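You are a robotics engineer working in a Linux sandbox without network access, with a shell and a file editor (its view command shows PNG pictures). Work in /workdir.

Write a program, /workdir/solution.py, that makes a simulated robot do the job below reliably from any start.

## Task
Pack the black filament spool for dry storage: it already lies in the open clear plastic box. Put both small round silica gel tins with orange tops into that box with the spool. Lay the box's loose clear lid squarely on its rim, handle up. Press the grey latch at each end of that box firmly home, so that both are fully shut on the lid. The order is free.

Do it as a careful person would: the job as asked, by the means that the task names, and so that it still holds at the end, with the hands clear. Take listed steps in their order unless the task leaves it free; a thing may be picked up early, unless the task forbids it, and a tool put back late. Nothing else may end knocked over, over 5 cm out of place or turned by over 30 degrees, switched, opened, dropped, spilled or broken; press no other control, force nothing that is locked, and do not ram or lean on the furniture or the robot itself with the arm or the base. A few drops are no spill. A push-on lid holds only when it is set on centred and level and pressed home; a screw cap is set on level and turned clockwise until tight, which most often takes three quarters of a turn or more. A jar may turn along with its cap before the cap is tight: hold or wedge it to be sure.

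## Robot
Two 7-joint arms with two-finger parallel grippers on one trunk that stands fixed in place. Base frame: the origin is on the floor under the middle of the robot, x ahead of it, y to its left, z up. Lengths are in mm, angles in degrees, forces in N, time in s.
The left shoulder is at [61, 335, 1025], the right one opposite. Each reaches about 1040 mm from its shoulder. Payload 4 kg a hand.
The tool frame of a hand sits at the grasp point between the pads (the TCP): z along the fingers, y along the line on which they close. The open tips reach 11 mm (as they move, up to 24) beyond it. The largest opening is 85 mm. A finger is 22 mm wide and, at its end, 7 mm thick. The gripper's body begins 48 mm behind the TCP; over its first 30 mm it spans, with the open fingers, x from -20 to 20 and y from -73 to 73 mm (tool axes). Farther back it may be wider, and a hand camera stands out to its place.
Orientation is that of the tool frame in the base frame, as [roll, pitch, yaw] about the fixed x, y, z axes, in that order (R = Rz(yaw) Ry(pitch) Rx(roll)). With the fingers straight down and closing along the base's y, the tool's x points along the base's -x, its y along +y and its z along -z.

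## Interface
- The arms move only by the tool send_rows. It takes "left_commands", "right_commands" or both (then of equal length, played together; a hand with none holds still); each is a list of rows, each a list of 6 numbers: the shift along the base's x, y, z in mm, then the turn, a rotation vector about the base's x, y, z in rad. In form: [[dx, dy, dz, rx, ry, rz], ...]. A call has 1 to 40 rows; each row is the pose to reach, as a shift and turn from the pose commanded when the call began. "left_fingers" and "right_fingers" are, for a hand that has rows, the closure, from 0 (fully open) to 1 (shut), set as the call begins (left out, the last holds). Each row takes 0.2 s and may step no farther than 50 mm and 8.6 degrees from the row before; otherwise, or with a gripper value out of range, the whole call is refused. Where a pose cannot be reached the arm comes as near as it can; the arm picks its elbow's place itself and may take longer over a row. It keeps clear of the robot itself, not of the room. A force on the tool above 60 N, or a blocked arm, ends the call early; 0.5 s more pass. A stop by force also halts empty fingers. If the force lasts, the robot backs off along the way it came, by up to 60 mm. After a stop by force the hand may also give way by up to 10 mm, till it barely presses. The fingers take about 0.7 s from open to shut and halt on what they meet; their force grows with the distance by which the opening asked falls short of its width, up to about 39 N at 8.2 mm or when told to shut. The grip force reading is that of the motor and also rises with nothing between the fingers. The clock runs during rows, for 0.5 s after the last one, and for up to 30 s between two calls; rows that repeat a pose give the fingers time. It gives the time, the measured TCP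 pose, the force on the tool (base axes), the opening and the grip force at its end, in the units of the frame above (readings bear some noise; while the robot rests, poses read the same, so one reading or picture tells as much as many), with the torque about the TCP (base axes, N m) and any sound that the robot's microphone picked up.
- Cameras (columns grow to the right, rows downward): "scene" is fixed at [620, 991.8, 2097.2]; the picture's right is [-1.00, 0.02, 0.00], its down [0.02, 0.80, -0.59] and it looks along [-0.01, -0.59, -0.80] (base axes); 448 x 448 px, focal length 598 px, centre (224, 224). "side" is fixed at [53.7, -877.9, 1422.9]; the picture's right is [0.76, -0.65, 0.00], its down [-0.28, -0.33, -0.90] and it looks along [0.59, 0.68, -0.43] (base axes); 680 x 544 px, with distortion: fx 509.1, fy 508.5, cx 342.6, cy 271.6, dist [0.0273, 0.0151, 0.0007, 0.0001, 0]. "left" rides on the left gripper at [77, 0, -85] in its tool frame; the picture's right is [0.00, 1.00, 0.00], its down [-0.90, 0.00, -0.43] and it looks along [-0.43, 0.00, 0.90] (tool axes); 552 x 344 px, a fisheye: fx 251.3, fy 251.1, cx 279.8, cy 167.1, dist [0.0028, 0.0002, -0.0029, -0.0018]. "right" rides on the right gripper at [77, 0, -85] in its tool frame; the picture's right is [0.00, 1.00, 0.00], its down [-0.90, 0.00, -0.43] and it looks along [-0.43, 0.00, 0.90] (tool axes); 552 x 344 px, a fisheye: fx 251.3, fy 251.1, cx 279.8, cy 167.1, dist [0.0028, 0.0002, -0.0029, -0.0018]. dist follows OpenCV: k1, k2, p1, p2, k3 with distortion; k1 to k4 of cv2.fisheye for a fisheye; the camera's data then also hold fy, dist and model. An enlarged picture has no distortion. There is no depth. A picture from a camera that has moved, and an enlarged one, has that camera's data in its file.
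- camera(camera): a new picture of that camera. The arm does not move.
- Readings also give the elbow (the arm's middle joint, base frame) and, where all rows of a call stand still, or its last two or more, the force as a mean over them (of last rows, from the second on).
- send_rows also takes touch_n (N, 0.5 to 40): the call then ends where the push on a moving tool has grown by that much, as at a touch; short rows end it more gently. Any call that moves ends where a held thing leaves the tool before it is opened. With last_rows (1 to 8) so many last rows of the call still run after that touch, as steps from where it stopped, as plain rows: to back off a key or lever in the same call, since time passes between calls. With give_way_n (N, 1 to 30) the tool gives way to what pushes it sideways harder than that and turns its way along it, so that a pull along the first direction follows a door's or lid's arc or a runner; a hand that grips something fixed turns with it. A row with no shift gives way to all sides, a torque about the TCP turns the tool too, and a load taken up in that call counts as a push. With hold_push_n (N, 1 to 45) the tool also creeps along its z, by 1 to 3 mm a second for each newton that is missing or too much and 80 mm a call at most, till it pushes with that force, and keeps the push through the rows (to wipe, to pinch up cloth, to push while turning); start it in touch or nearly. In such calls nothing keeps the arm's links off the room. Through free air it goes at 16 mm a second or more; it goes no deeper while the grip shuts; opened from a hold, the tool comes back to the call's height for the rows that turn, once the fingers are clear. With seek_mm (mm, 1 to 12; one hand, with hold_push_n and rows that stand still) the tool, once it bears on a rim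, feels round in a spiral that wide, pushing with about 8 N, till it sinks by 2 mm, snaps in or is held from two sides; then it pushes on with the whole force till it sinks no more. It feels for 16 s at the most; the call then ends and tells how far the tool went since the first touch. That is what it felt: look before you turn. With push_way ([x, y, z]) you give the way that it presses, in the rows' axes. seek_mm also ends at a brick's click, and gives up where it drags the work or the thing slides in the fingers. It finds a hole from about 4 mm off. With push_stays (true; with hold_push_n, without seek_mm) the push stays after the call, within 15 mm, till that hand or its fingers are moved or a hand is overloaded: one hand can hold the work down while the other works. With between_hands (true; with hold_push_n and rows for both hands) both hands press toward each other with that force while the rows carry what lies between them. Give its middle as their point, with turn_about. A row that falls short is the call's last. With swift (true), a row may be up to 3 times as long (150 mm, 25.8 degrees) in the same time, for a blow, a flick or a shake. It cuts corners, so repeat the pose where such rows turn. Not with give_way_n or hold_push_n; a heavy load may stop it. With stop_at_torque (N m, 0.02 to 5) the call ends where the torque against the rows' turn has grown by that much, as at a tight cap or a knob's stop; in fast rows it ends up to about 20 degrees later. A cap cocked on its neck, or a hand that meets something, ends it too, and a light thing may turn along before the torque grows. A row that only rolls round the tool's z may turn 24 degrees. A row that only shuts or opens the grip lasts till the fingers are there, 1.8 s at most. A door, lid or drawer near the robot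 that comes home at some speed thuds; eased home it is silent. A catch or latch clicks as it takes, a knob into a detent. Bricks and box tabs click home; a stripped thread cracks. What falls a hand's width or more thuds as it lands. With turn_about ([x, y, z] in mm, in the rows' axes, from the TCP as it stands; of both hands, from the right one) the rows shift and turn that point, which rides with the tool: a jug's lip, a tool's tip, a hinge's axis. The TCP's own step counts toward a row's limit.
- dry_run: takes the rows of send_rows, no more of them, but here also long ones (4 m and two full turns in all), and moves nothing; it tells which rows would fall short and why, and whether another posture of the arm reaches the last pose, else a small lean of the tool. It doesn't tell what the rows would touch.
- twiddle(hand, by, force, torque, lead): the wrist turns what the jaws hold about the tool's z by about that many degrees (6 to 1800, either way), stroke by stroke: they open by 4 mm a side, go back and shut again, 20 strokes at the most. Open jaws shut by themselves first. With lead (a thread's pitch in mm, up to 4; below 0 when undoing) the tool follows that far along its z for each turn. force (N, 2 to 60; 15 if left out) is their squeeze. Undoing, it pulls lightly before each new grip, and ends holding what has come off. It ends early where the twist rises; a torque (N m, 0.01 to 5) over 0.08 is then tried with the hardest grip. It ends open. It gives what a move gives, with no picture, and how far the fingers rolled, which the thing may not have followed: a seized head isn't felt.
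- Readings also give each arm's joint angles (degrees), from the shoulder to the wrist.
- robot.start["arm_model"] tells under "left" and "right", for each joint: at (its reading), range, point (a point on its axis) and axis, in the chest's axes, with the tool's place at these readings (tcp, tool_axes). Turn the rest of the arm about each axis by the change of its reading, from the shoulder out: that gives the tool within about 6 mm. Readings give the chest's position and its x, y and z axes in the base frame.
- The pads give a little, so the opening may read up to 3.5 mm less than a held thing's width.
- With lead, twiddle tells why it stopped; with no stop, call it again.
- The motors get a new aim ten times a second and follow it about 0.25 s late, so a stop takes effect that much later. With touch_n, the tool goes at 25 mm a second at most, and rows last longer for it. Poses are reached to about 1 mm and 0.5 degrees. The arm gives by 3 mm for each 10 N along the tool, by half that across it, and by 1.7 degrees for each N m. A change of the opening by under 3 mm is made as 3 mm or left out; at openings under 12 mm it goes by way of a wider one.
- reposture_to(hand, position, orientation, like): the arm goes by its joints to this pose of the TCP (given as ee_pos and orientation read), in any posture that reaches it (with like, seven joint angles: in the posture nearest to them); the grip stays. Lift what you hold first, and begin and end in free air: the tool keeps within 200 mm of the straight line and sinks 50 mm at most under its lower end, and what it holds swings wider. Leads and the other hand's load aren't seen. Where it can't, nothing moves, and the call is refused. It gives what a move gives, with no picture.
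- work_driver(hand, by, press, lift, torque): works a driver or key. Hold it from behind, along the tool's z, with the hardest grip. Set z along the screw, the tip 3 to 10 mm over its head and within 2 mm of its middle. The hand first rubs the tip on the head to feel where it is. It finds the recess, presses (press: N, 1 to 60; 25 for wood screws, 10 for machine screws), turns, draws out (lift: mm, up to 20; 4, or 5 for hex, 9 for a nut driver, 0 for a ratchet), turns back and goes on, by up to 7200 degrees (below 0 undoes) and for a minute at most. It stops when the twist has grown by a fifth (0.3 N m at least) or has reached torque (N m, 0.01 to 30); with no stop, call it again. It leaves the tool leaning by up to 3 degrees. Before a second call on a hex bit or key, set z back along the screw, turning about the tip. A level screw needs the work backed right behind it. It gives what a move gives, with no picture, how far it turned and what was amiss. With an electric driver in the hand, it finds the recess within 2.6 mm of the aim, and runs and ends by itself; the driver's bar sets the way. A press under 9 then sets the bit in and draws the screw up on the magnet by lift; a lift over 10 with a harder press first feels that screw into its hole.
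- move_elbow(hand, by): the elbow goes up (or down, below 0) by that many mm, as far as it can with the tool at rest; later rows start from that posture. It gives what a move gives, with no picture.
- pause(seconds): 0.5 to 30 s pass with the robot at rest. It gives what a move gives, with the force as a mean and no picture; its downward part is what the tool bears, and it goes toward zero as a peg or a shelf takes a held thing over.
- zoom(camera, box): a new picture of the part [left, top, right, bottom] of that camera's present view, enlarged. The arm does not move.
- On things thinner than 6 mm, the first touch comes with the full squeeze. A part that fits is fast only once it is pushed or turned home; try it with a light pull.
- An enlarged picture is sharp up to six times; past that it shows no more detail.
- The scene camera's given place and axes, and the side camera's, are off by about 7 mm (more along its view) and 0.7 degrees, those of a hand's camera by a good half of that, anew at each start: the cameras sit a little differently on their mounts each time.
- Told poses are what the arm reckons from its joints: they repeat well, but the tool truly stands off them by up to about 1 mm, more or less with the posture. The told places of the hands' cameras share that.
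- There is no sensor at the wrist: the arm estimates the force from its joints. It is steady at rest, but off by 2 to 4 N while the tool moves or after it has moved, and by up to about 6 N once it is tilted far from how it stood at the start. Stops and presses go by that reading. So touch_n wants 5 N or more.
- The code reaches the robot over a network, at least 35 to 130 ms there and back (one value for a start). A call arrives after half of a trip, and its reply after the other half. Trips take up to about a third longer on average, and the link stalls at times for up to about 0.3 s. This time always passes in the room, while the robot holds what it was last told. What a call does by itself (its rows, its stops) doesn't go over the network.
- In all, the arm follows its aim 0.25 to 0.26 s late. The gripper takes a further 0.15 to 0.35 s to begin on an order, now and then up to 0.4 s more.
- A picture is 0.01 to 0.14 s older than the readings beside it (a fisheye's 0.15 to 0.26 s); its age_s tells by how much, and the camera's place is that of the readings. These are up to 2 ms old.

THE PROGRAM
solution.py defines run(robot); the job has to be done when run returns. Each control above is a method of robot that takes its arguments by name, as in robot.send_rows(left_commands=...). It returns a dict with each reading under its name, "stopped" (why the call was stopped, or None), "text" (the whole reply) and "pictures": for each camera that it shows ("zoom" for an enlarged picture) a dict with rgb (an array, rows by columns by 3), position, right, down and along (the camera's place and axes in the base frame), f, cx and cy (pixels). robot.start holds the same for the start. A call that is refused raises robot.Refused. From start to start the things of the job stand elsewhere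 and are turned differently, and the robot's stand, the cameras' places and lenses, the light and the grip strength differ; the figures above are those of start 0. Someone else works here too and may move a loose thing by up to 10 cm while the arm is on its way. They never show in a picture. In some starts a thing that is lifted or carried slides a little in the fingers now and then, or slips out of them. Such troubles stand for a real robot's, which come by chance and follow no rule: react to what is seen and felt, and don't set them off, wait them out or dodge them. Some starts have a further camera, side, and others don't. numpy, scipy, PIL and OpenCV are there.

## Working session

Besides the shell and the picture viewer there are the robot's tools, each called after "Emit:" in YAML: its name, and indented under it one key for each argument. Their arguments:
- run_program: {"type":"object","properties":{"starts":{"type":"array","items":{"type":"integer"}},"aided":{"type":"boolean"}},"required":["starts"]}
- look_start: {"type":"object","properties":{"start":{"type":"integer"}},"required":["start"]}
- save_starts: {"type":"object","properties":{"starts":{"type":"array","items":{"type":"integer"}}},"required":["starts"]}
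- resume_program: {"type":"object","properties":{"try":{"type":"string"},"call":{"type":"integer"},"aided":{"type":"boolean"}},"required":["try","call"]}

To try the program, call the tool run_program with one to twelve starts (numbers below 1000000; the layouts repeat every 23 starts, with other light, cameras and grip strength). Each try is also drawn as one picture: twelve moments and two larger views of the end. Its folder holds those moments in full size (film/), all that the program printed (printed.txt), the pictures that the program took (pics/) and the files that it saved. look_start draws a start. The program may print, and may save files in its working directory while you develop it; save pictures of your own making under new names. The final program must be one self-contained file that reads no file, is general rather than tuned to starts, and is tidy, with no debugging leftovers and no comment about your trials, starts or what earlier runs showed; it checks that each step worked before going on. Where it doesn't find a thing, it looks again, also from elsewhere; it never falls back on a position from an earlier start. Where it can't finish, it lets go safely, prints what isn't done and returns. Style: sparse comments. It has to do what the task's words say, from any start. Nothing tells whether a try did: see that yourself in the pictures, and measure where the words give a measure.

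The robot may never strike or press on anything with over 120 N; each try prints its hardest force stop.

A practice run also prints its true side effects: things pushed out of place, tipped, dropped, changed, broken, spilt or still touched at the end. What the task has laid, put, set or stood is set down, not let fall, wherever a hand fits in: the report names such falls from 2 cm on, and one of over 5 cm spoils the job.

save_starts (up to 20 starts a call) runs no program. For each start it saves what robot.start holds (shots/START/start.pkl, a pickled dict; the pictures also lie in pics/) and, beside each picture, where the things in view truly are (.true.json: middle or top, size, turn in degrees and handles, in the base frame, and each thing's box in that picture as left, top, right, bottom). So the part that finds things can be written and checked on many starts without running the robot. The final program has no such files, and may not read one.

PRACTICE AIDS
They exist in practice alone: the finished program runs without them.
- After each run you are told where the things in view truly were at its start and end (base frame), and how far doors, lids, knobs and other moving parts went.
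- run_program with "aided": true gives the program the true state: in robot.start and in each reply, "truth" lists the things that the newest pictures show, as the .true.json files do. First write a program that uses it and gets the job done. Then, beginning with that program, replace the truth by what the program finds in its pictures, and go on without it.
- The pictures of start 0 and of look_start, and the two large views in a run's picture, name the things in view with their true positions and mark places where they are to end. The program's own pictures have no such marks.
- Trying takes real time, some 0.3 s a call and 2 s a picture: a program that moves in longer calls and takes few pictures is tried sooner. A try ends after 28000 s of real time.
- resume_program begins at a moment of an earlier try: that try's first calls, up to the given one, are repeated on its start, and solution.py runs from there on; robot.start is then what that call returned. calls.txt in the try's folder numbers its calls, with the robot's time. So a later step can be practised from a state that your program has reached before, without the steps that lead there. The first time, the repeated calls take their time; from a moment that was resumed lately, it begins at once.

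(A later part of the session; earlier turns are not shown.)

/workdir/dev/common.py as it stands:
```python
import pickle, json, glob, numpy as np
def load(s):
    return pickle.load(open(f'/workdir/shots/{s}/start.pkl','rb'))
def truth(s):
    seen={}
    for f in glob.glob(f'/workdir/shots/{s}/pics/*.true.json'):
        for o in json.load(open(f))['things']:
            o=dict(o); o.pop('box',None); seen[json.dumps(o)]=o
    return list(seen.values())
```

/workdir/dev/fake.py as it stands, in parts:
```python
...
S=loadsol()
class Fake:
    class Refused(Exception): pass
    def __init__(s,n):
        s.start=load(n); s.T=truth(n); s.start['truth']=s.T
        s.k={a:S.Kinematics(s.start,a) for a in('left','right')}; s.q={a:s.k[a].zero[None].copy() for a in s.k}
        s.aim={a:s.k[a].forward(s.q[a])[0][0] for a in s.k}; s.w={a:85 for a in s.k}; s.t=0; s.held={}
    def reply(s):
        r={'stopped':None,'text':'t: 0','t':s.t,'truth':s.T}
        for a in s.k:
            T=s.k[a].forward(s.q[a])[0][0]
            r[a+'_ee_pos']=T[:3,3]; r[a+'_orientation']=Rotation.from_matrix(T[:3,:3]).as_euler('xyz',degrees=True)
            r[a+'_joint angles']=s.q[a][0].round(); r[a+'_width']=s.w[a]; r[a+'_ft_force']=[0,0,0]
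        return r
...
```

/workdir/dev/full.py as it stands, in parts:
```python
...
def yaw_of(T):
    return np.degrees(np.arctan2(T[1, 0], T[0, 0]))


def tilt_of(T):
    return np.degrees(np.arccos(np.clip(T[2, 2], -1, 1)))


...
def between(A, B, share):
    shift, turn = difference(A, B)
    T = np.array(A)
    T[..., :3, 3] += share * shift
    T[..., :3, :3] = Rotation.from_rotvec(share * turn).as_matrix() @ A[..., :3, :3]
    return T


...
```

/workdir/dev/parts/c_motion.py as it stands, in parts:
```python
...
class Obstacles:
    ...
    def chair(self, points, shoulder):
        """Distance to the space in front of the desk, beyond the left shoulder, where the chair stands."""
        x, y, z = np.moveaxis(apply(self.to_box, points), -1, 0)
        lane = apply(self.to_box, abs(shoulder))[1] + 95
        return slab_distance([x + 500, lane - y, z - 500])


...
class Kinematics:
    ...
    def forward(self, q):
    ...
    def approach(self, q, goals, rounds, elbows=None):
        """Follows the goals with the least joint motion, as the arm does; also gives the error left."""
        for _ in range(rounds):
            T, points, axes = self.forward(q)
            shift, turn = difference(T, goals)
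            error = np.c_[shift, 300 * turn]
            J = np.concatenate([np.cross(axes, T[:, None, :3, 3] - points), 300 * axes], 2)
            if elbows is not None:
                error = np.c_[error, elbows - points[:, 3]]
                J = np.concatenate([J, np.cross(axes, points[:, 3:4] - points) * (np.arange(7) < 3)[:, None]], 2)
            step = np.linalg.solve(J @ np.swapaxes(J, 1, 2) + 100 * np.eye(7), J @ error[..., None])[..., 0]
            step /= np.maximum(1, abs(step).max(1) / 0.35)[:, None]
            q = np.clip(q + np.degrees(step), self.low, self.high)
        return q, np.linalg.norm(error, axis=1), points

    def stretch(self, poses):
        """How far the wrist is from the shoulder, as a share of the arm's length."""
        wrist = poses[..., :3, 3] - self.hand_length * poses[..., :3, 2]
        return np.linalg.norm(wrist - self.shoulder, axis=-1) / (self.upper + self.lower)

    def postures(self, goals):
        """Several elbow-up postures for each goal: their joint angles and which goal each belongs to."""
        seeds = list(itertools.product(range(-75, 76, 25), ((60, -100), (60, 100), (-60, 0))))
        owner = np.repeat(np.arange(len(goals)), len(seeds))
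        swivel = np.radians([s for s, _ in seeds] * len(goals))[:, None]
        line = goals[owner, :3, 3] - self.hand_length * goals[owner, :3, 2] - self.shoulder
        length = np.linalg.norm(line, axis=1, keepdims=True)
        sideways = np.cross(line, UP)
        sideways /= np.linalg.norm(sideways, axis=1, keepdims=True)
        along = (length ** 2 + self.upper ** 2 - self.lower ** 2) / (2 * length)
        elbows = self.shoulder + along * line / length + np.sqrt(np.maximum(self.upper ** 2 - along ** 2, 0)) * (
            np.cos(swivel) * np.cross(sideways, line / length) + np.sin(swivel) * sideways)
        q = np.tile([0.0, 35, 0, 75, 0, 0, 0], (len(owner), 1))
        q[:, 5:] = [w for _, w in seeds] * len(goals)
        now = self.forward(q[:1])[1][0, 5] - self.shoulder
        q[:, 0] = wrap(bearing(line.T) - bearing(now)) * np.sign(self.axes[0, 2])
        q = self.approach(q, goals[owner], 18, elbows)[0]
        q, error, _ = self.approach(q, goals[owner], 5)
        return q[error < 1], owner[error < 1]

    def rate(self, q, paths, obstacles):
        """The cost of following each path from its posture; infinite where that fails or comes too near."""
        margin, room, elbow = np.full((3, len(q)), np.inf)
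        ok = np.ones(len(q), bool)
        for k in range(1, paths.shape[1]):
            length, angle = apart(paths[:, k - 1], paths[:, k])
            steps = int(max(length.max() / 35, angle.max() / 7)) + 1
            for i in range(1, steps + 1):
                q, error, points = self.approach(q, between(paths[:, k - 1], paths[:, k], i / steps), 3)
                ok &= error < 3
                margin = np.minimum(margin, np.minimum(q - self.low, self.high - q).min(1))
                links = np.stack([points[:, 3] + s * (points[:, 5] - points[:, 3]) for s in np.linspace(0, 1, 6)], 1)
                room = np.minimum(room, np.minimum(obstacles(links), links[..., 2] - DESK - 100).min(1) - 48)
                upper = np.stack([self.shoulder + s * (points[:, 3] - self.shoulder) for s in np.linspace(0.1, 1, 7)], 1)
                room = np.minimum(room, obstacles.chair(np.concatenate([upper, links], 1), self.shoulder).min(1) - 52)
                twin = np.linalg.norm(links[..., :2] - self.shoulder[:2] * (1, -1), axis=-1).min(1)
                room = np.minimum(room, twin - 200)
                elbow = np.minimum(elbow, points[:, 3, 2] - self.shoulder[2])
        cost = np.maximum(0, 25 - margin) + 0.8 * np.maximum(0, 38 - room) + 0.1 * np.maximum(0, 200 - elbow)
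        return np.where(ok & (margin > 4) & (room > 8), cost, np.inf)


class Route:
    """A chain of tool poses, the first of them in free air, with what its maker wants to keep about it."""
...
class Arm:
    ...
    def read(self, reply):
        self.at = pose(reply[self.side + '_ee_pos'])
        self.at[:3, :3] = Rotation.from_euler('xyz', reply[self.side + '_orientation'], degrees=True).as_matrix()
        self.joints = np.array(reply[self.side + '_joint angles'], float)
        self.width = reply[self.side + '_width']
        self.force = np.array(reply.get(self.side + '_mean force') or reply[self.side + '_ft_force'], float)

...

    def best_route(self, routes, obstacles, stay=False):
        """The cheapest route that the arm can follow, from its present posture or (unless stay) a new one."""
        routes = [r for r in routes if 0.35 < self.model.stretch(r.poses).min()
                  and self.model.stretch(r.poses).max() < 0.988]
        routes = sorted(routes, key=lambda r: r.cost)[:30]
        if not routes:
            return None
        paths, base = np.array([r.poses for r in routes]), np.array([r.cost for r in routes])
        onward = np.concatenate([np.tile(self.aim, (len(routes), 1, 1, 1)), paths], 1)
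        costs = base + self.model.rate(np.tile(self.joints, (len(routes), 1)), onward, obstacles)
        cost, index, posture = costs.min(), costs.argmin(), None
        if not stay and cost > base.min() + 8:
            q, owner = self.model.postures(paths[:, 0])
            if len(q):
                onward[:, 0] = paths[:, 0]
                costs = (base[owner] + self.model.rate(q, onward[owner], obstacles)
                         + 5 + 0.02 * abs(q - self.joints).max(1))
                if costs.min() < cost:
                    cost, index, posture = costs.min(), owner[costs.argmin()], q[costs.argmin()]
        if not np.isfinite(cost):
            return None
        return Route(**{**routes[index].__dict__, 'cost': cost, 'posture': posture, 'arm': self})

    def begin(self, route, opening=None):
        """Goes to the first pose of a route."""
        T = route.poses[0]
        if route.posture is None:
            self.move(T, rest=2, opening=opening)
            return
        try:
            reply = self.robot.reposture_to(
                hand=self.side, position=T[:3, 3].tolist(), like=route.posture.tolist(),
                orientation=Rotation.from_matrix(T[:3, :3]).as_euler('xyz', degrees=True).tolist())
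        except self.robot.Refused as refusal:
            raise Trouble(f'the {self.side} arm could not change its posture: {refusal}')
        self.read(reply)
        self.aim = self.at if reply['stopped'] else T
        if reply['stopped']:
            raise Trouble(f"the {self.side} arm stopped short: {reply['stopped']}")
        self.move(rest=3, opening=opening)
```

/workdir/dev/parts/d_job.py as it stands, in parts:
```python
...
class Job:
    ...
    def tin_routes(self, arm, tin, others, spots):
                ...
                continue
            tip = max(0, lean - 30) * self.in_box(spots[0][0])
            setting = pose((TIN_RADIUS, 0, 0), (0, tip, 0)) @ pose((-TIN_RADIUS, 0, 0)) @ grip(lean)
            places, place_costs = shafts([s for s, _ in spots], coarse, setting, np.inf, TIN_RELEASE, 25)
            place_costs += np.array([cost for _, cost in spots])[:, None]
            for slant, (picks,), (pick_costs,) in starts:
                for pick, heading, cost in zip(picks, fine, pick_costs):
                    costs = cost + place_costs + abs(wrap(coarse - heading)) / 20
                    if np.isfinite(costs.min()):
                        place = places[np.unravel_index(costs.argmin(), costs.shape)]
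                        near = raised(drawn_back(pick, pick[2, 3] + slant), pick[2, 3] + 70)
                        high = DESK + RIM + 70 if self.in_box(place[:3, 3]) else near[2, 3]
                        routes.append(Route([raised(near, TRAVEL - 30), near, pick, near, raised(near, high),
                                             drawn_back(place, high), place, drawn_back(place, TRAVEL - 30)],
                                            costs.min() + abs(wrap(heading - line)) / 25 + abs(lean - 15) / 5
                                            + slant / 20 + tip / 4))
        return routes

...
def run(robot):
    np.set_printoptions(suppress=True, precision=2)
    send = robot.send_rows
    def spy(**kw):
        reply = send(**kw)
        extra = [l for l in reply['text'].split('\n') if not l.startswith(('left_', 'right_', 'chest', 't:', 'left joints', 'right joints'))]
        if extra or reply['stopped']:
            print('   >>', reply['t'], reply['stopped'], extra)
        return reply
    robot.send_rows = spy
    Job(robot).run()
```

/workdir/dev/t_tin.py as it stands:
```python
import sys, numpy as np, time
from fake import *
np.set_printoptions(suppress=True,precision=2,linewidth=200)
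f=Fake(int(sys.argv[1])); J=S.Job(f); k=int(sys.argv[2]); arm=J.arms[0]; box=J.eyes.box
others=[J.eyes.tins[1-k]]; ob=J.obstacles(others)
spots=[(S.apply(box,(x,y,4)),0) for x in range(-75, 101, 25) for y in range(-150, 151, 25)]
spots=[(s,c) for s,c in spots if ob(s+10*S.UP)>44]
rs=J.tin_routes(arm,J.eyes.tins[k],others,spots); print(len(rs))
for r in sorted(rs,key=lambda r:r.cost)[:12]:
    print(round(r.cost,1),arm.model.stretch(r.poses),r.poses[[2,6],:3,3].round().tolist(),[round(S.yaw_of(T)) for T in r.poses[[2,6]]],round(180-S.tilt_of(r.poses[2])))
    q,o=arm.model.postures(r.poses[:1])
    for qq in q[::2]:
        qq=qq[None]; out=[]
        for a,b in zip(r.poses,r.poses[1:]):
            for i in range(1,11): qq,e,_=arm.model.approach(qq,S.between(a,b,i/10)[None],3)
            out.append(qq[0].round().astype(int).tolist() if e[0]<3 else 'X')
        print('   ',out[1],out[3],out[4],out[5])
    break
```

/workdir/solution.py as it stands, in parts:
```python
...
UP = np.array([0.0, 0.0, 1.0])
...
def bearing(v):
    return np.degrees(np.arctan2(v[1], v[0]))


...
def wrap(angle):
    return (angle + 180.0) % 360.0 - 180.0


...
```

```bash
cd /workdir/dev; python3 - <<'E'
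p='parts/c_motion.py'; s=open(p).read()
s=s.replace('''            q = np.clip(q + np.degrees(step), self.low, self.high)
''','''            q = q + np.degrees(step)
''')
a=s.index('    def postures('); b=s.index('    def rate(')
s=s[:a]+'''    def margin(self, q):
        return np.minimum(q - self.low, self.high - q).min(1)

    def postures(self, goals):
        """Several elbow-up postures for each goal: their joint angles and which goal each belongs to."""
        swivels = np.radians(np.arange(-75, 76, 18.75))
        owner = np.repeat(np.arange(len(goals)), len(swivels))
        swivel = np.tile(swivels, len(goals))[:, None]
        line = goals[owner, :3, 3] - self.hand_length * goals[owner, :3, 2] - self.shoulder
        length = np.linalg.norm(line, axis=1, keepdims=True)
        sideways = np.cross(line, UP)
        sideways /= np.linalg.norm(sideways, axis=1, keepdims=True)
        along = (length ** 2 + self.upper ** 2 - self.lower ** 2) / (2 * length)
        elbows = along * line / length + np.sqrt(np.maximum(self.upper ** 2 - along ** 2, 0)) * (
            np.cos(swivel) * np.cross(sideways, line / length) + np.sin(swivel) * sideways)
        q = np.tile([0.0, 35, 0, 75, 0, 60, 0], (len(owner), 1))
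        now = self.forward(q[:1])[1][0, 5] - self.shoulder
        q[:, 0] = wrap(bearing(line.T) - bearing(now)) * np.sign(self.axes[0, 2])
        q = self.approach(q, goals[owner], 22, self.shoulder + elbows)[0]
        flipped = q * (1, 1, 1, 1, 1, -1, 1) + (0, 0, 0, 0, 180, 0, 180)
        owner = np.tile(owner, 2)
        q, error, _ = self.approach(wrap(np.r_[q, flipped]), goals[owner], 5)
        good = (error < 1) & (self.margin(q) > 4)
        return q[good], owner[good]

'''+s[b:]
s=s.replace("margin = np.minimum(margin, np.minimum(q - self.low, self.high - q).min(1))","margin = np.minimum(margin, self.margin(q))")
open(p,'w').write(s)
E
cd ..; cat dev/parts/{a_geom,b_aided,c_motion,d_job}.py > solution.py; cd dev; python3 t_tin.py 11 0;  python3 fake.py 4 9 11 14 2>&1 | grep '===\|tin route\|TROU\|Error\|cpu'| cut -c1-190
```

```text
3
43.0 [0.54 0.45 0.38 0.45 0.52 0.54 0.54 0.57] [[216.0, 540.0, 764.0], [482.0, 656.0, 782.0]] [-8, 15] 58
    [-145, 74, -41, 137, -23, 15, 148] [-169, 23, -51, 117, -29, 85, 135] [-162, -16, -78, 114, -49, 65, 87] [-195, -54, -127, 116, -101, 54, 117]
    [-88, 67, 33, 139, -76, 81, 211] [-84, 22, 60, 120, -37, 108, 168] [-35, -3, 28, 116, -28, 48, 63] [-41, 41, 8, 117, -103, 21, 130]
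    [-121, 62, -10, 137, 111, -41, 17] [-126, 15, 4, 119, 144, -96, -29] [-93, -1, -29, 115, 149, -50, -114] [-64, 45, -26, 116, 160, 4, -125]
===== 4
tin route left 9.562472598206472 None [([93.0, 660.0, 767.0], 75, 10), ([372.0, 586.0, 771.0], 75, 10)]
tin route left 52.646630743372334 [ -74.73   17.82   58.78  108.71  143.06 -109.03  -23.25] [([186.0, 561.0, 766.0], -15, 50), ([479.0, 655.0, 780.0], 15, 30)]
cpu 5.622934103012085 robot 146.99999999999991
===== 9
tin route left 9.543307349491233 None [([93.0, 660.0, 767.0], 75, 10), ([372.0, 586.0, 771.0], 75, 10)]
tin route left 54.32486832909558 [  36.83   17.03    4.09  108.63 -145.38 -101.33   34.38] [([279.0, 481.0, 764.0], 105, 58), ([405.0, 660.0, 782.0], 105, 30)]
cpu 5.606417894363403 robot 145.6
===== 11
tin route right 59.6451928629857 None [([227.0, 529.0, 764.0], 98, 58), ([332.0, 423.0, 764.0], 90, 58)]
TROUBLE not in the box yet
tin route left 35.52824472140119 [  74.96   19.87   52.88  104.79   27.12   89.52 -124.42] [([333.0, 424.0, 766.0], 98, 50), ([424.0, 709.0, 780.0], 105, 30)]
tin route left 22.728639610296504 None [([140.0, 610.0, 767.0], 120, 10), ([423.0, 568.0, 771.0], 120, 10)]
cpu 12.244965553283691 robot 177.99999999999895
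===== 14
tin route left 9.58044766637531 None [([93.0, 660.0, 767.0], 75, 10), ([372.0, 586.0, 771.0], 75, 10)]
tin route left 56.51296540946946 [  30.14   16.23    2.92  109.75 -146.5  -102.04   32.72] [([246.0, 502.0, 764.0], 112, 58), ([369.0, 659.0, 782.0], 120, 30)]
cpu 5.996338605880737 robot 145.79999999999998
```

```bash
cd /workdir/dev; sed -i 's/slab_distance(\[x + 500, lane - y, z - 500\])/slab_distance([x + 560, lane - y, z - 500])/' parts/c_motion.py; cd ..; cat dev/parts/{a_geom,b_aided,c_motion,d_job}.py > solution.py; cd dev;  python3 fake.py 11 0 10 2>&1 | grep '===\|tin route\|latch route\|joints\|TROU\|Error\|cpu'| cut -c1-190
```

```text
===== 11
tin route right 59.6451928629857 None [([227.0, 529.0, 764.0], 98, 58), ([332.0, 423.0, 764.0], 90, 58)]
TROUBLE not in the box yet
tin route left 35.65595082833693 [  37.54   15.25    2.82  103.63 -145.71  -97.92   41.14] [([333.0, 424.0, 766.0], 98, 50), ([424.0, 709.0, 780.0], 105, 30)]
tin route left 19.579940541506268 [-130.29   17.52  -53.32   90.34   -1.41   91.9   129.3 ] [([139.0, 611.0, 768.0], -53, 20), ([422.0, 570.0, 772.0], -60, 20)]
latch route left 1 16.1606590091766 (30, 64, 0, np.float64(39.86740412961282)) [-123.01   50.26  -47.31   67.74  -28.34   87.03  104.03]
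  joints [-123.   61.  -44.   76.  -24.   75.  117.] [-145.  633. 1232.]
latch route right -1 41.28976201876316 (-52, 72, -35, np.float64(17.117525707465965)) [ 26.06  60.52   1.95  37.92 -75.67  57.2   88.49]
  joints [ 24.  70.  -4.  46. -83.  52. 110.] [ 423. -174. 1169.]
cpu 12.483830451965332 robot 173.5999999999991
===== 0
tin route left 8.40395830706275 None [([580.0, 491.0, 768.0], 15, 20), ([821.0, 224.0, 772.0], 15, 20)]
tin route left 12.994897894012041 None [([576.0, 278.0, 768.0], -30, 30), ([870.0, 178.0, 772.0], -30, 30)]
latch route left 1 35.531305852891734 (62, 56, 0, np.float64(9.834166177802647)) [  0.37  42.96  55.28  76.05 -92.27  77.1   95.36]
  joints [  -1.   53.   50.   86. -103.   74.  114.] [ 399.  343. 1274.]
latch route right -1 15.0058835158568 (-30, 72, 0, np.float64(41.5322089393693)) [-18.98  48.94   1.71  62.68 -77.6   75.06 108.29]
  joints [-20.  61.  -0.  69. -82.  71. 127.] [ 404. -461. 1229.]
cpu 6.366680383682251 robot 151.3999999999998
===== 10
tin route left 8.374972083995818 None [([573.0, 529.0, 768.0], 30, 20), ([796.0, 273.0, 772.0], 30, 20)]
tin route left 12.9782847802228 None [([583.0, 316.0, 768.0], -38, 30), ([845.0, 228.0, 772.0], -30, 30)]
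latch route left 1 42.79792750122715 (62, 56, 0, np.float64(9.834166177802647)) [  -1.26   53.5    73.65   69.94 -106.4    92.71   92.41]
  joints [  -1.   64.   68.   81. -114.   90.  108.] [ 440.  346. 1204.]
latch route right -1 14.972424516254296 (-30, 72, 0, np.float64(41.5322089393693)) [-14.46  46.87   1.61  66.98 -79.64  70.48 109.62]
  joints [-16.  59.  -1.  73. -85.  67. 129.] [ 405. -434. 1242.]
cpu 6.566263914108276 robot 161.99999999999955
```

```bash
cd /workdir/dev; cat >> t_tin.py <<'E'
for r in sorted(rs,key=lambda r:r.cost)[:3]:
    print(round(r.cost,1),[round(S.yaw_of(T)) for T in r.poses[[2,6]]],round(180-S.tilt_of(r.poses[2])))
    q,o=arm.model.postures(r.poses[:1])
    for qq in q:
        qq=qq[None]; m=[];ch=[];ro=[];er=[]
        for a,b in zip(r.poses,r.poses[1:]):
            for i in range(1,11):
                qq,e,p=arm.model.approach(qq,S.between(a,b,i/10)[None],3); m.append(arm.model.margin(qq)[0]); er.append(e[0])
                up=np.array([p[0,1]+s*(p[0,3]-p[0,1]) for s in np.linspace(.1,1,7)]); li=np.array([p[0,3]+s*(p[0,5]-p[0,3]) for s in np.linspace(0,1,6)])
                ch.append(ob.chair(up,arm.model.shoulder).min()-52); ro.append(min(ob(li).min(),(li[:,2]-840).min())-48)
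        print('   ',qq[0].round(),round(min(m)),np.argmin(m),round(min(ch)),round(min(ro)),np.argmin(ro),round(max(er),1))
E
python3 t_tin.py 11 0
```

```text
3
43.0 [0.54 0.45 0.38 0.45 0.52 0.54 0.54 0.57] [[216.0, 540.0, 764.0], [482.0, 656.0, 782.0]] [-8, 15] 58
    [-145, 74, -41, 137, -23, 15, 148] [-169, 23, -51, 117, -29, 85, 135] [-162, -16, -78, 114, -49, 65, 87] [-195, -54, -127, 116, -101, 54, 117]
    [-88, 67, 33, 139, -76, 81, 211] [-84, 22, 60, 120, -37, 108, 168] [-35, -3, 28, 116, -28, 48, 63] [-41, 41, 8, 117, -103, 21, 130]
    [-121, 62, -10, 137, 111, -41, 17] [-126, 15, 4, 119, 144, -96, -29] [-93, -1, -29, 115, 149, -50, -114] [-64, 45, -26, 116, 160, 4, -125]
43.0 [-8, 15] 58
    [-141.  -10.  -63.  111.  -40.   64.   78.] -20 59 -73 40 19 0.4
    [-101.   -5.  -31.  112.  -32.   58.   68.] -23 19 41 40 19 0.1
    [-37.  -6.  26. 113. -24.  54.  60.] -36 19 58 41 19 0.2
    [-141.  -10.  -63.  111.  140.  -64. -103.] -20 59 -73 41 19 0.4
    [-101.   -5.  -31.  112.  148.  -58. -112.] 8 19 41 40 19 0.1
    [ -37.   -6.   26.  113.  156.  -54. -120.] 6 19 58 40 19 0.2
43.1 [-15, 15] 58
    [-170.   10. -112.  111.  -14.   52.   52.] 5 69 -34 40 19 0.8
    [-93.  -5. -24. 112. -31.  57.  67.] -13 19 48 40 19 0.1
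    [-39.  -6.  24. 113. -24.  54.  60.] -30 19 61 41 19 0.2
    [-170.   10. -112.  111.  166.  -52. -128.] -14 61 -34 41 19 0.7
    [ -93.   -5.  -24.  112.  149.  -57. -113.] 13 19 48 40 19 0.1
    [ -39.   -6.   25.  113.  156.  -54. -120.] 7 0 61 40 19 0.2
43.5 [-15, 15] 50
    [-166.   13. -110.  112.   -9.   51.   47.] 5 0 -151 49 59 0.2
    [-142.  -11.  -62.  112.  -41.   65.   79.] -21 59 -28 49 59 2.4
    [-90.  -5. -20. 112. -31.  58.  68.] -14 19 57 49 59 0.0
    [-21.  -9.  40. 114. -20.  53.  56.] -30 19 49 49 59 0.3
    [-142.  -11.  -62.  112.  139.  -65. -101.] -21 59 -28 50 59 2.5
    [ -90.   -5.  -20.  112.  149.  -58. -112.] 9 19 57 50 59 0.0
    [ -21.   -9.   40.  114.  160.  -53. -124.] 7 19 49 50 59 0.4
```

```bash
cd /workdir/dev; python3 - <<'E'
p='parts/c_motion.py'; s=open(p).read()
a=s.index('    def best_route('); b=s.index('    def begin(')
s=s[:a]+'''    def best_route(self, routes, obstacles):
        """The cheapest route that the arm can follow, from its present posture or from a new one."""
        routes = sorted((r for r in routes if abs(self.model.stretch(r.poses) - 0.67).max() < 0.318), key=lambda r: r.cost)
        best = Route([], np.inf)
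        for first in range(0, min(len(routes), 120), 24):
            batch = routes[first:first + 24]
            if best.cost < batch[0].cost + 25:
                break
            paths, base = np.array([[self.aim, *r.poses] for r in batch]), np.array([r.cost for r in batch])
            costs = base + self.model.rate(np.tile(self.joints, (len(batch), 1)), paths, obstacles)
            options = [(costs.min(), costs.argmin(), None)]
            q, owner = self.model.postures(paths[:, 1]) if costs.min() > base[0] + 8 else ([], [])
            if len(q):
                paths[:, 0] = paths[:, 1]
                costs = base[owner] + self.model.rate(q, paths[owner], obstacles) + 5 + 0.02 * abs(q - self.joints).max(1)
                options.append((costs.min(), owner[costs.argmin()], q[costs.argmin()]))
            for cost, index, posture in options:
                if cost < best.cost:
                    best = Route(**{**batch[index].__dict__, 'cost': cost, 'posture': posture, 'arm': self})
        return best if np.isfinite(best.cost) else None

'''+s[b:]
open(p,'w').write(s)
p='parts/d_job.py'; s=open(p).read()
s=s.replace('''                    if np.isfinite(costs.min()):
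                        place = places[np.unravel_index(costs.argmin(), costs.shape)]
''','''                    for k in np.argsort(costs.min(0))[:7:2]:
                        if not np.isfinite(costs[:, k].min()):
                            break
                        place = places[costs[:, k].argmin(), k]
''').replace("costs.min() + abs(wrap(heading - line))","costs[:, k].min() + abs(wrap(heading - line))")
open(p,'w').write(s)
E
cd ..; cat dev/parts/{a_geom,b_aided,c_motion,d_job}.py > solution.py; cd dev;  python3 fake.py 11 4 9 14 0 2>&1 | grep '===\|route\|TROU\|Error\|cpu'| cut -c1-190
```

```text
===== 11
tin route left 67.56495286930968 [-120.93   16.03    3.58  109.99  144.92 -102.41  -32.12] [([216.0, 542.0, 764.0], -15, 58), ([500.0, 673.0, 782.0], 15, 30)]
tin route left 20.104170903034408 [-24.85  12.49  80.95  99.62 156.22 -95.27 -33.81] [([138.0, 610.0, 768.0], -38, 20), ([438.0, 586.0, 772.0], -30, 20)]
lid route left 6.803047116726016 None 35 0 [[769.0, 73.0, 1090.0], [794.0, 97.0, 839.0], [794.0, 97.0, 784.0], [794.0, 97.0, 806.0], [792.0, 82.0, 806.0], [792.0, 82.0, 1064.0], [617.0, 268.
latch route left 1 16.580161355660046 (30, 64, 0, np.float64(39.86740412961282)) [-123.01   50.26  -47.31   67.74  -28.34   87.03  104.03]
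latch route right -1 34.1450608596829 (-52, 72, -35, np.float64(17.117525707465965)) None
cpu 5.61309027671814 robot 148.39999999999992
===== 4
tin route left 19.250698224216883 [ -73.98    4.18    1.37   96.79    9.67   81.71 -106.27] [([94.0, 658.0, 767.0], 180, 10), ([373.0, 619.0, 771.0], 180, 10)]
tin route left 43.78344281676239 [-118.36   12.5     2.47  107.39  146.83  -99.09  -37.53] [([186.0, 561.0, 766.0], -15, 50), ([479.0, 655.0, 780.0], 15, 30)]
lid route left 13.919400765347461 None 35 0 [[769.0, 73.0, 1090.0], [794.0, 97.0, 839.0], [794.0, 97.0, 784.0], [794.0, 97.0, 806.0], [792.0, 82.0, 806.0], [792.0, 82.0, 1064.0], [617.0, 268
latch route left 1 16.01806553561162 (30, 64, 0, np.float64(39.86740412961282)) [-123.13   50.35  -47.62   67.81  -28.12   86.9   103.9 ]
latch route right -1 33.66293847827865 (-52, 72, -35, np.float64(17.117525707465965)) None
cpu 5.896411895751953 robot 146.60000000000002
===== 9
tin route left 19.25985737986539 [ -74.11    4.15    1.22   96.8     9.69   81.73 -106.3 ] [([94.0, 658.0, 767.0], 180, 10), ([373.0, 619.0, 771.0], 180, 10)]
tin route left 54.36486832909558 [  36.83   17.03    4.09  108.63 -145.38 -101.33   34.38] [([279.0, 481.0, 764.0], 105, 58), ([458.0, 677.0, 782.0], 105, 30)]
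lid route left 14.904761754760168 [ 13.83  42.37   3.18  46.2  -22.97  62.78  38.3 ] 35 0 [[769.0, 73.0, 1090.0], [794.0, 97.0, 839.0], [794.0, 97.0, 784.0], [794.0, 97.0, 806.0], [792.0, 82
latch route left 1 17.443478621421093 (30, 64, 0, np.float64(39.86740412961282)) [-123.17   50.34  -47.66   67.86  -28.09   86.87  103.92]
latch route right -1 33.62028016925575 (-52, 72, -35, np.float64(17.117525707465965)) None
cpu 5.978059530258179 robot 149.79999999999978
===== 14
tin route left 18.9056747194611 [ -73.63    5.08    2.18   95.74    9.16   82.99 -113.09] [([94.0, 658.0, 767.0], -173, 10), ([373.0, 619.0, 771.0], 180, 10)]
tin route left 56.55296540946946 [  30.14   16.23    2.92  109.75 -146.5  -102.04   32.72] [([246.0, 502.0, 764.0], 112, 58), ([458.0, 677.0, 782.0], 105, 30)]
lid route left 14.722877215385392 [ 13.55  42.41   2.42  46.1  -22.33  62.74  38.03] 35 0 [[769.0, 73.0, 1090.0], [794.0, 97.0, 839.0], [794.0, 97.0, 784.0], [794.0, 97.0, 806.0], [792.0, 82
latch route left 1 17.421427671092076 (30, 64, 0, np.float64(39.86740412961282)) [-123.07   50.29  -47.51   67.82  -28.21   86.94  103.96]
latch route right -1 34.342848520798626 (-52, 72, -35, np.float64(17.117525707465965)) None
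cpu 6.074628114700317 robot 149.79999999999978
===== 0
tin route left 8.407751643466897 None [([580.0, 491.0, 768.0], 15, 20), ([821.0, 224.0, 772.0], 15, 20)]
tin route left 12.994897894012041 None [([576.0, 278.0, 768.0], -30, 30), ([870.0, 178.0, 772.0], -30, 30)]
lid route right 51.89245576283682 None 40 0 [[620.0, -441.0, 1090.0], [680.0, -441.0, 838.0], [680.0, -441.0, 783.0], [680.0, -441.0, 805.0], [660.0, -451.0, 805.0], [660.0, -451.0, 1063.0],
latch route left 1 35.531305852891734 (62, 56, 0, np.float64(9.834166177802647)) [  0.37  42.96  55.28  76.05 -92.27  77.1   95.36]
latch route right -1 15.0058835158568 (-30, 72, 0, np.float64(41.5322089393693)) [-18.98  48.94   1.71  62.68 -77.6   75.06 108.29]
cpu 6.010035514831543 robot 151.3999999999998
```

```bash
cd /workdir/dev; python3 - <<'E'
p='parts/d_job.py'; s=open(p).read()
s=s.replace('''    np.set_printoptions(suppress=True, precision=2)
''','''    np.set_printoptions(suppress=True, precision=2, legacy='1.25')
    import builtins, sys
    if not hasattr(robot, 'fake'):
        out = open('log.txt', 'w')
        def log(*a):
            builtins.print(*a, file=out, flush=True)
            if str(a[0]).startswith(('TROU', '   >>')): builtins.print(*[str(x)[:110] for x in a])
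        globals()['print'] = log
''')
s=s.replace("print('   >>', reply['t'], reply['stopped'], extra)","print('   >>', reply['t'], reply['stopped'], extra, [k for k in reply if not k.startswith(('left_', 'right_', 'chest')) and k not in ('t', 'stopped', 'text', 'pictures', 'truth')])")
open(p,'w').write(s)
p='fake.py'; s=open(p).read()
s=s.replace("class Fake:\n","class Fake:\n    fake=True\n")
open(p,'w').write(s)
E
cd ..; cat dev/parts/{a_geom,b_aided,c_motion,d_job}.py > solution.py
```

```text
(no output)
```

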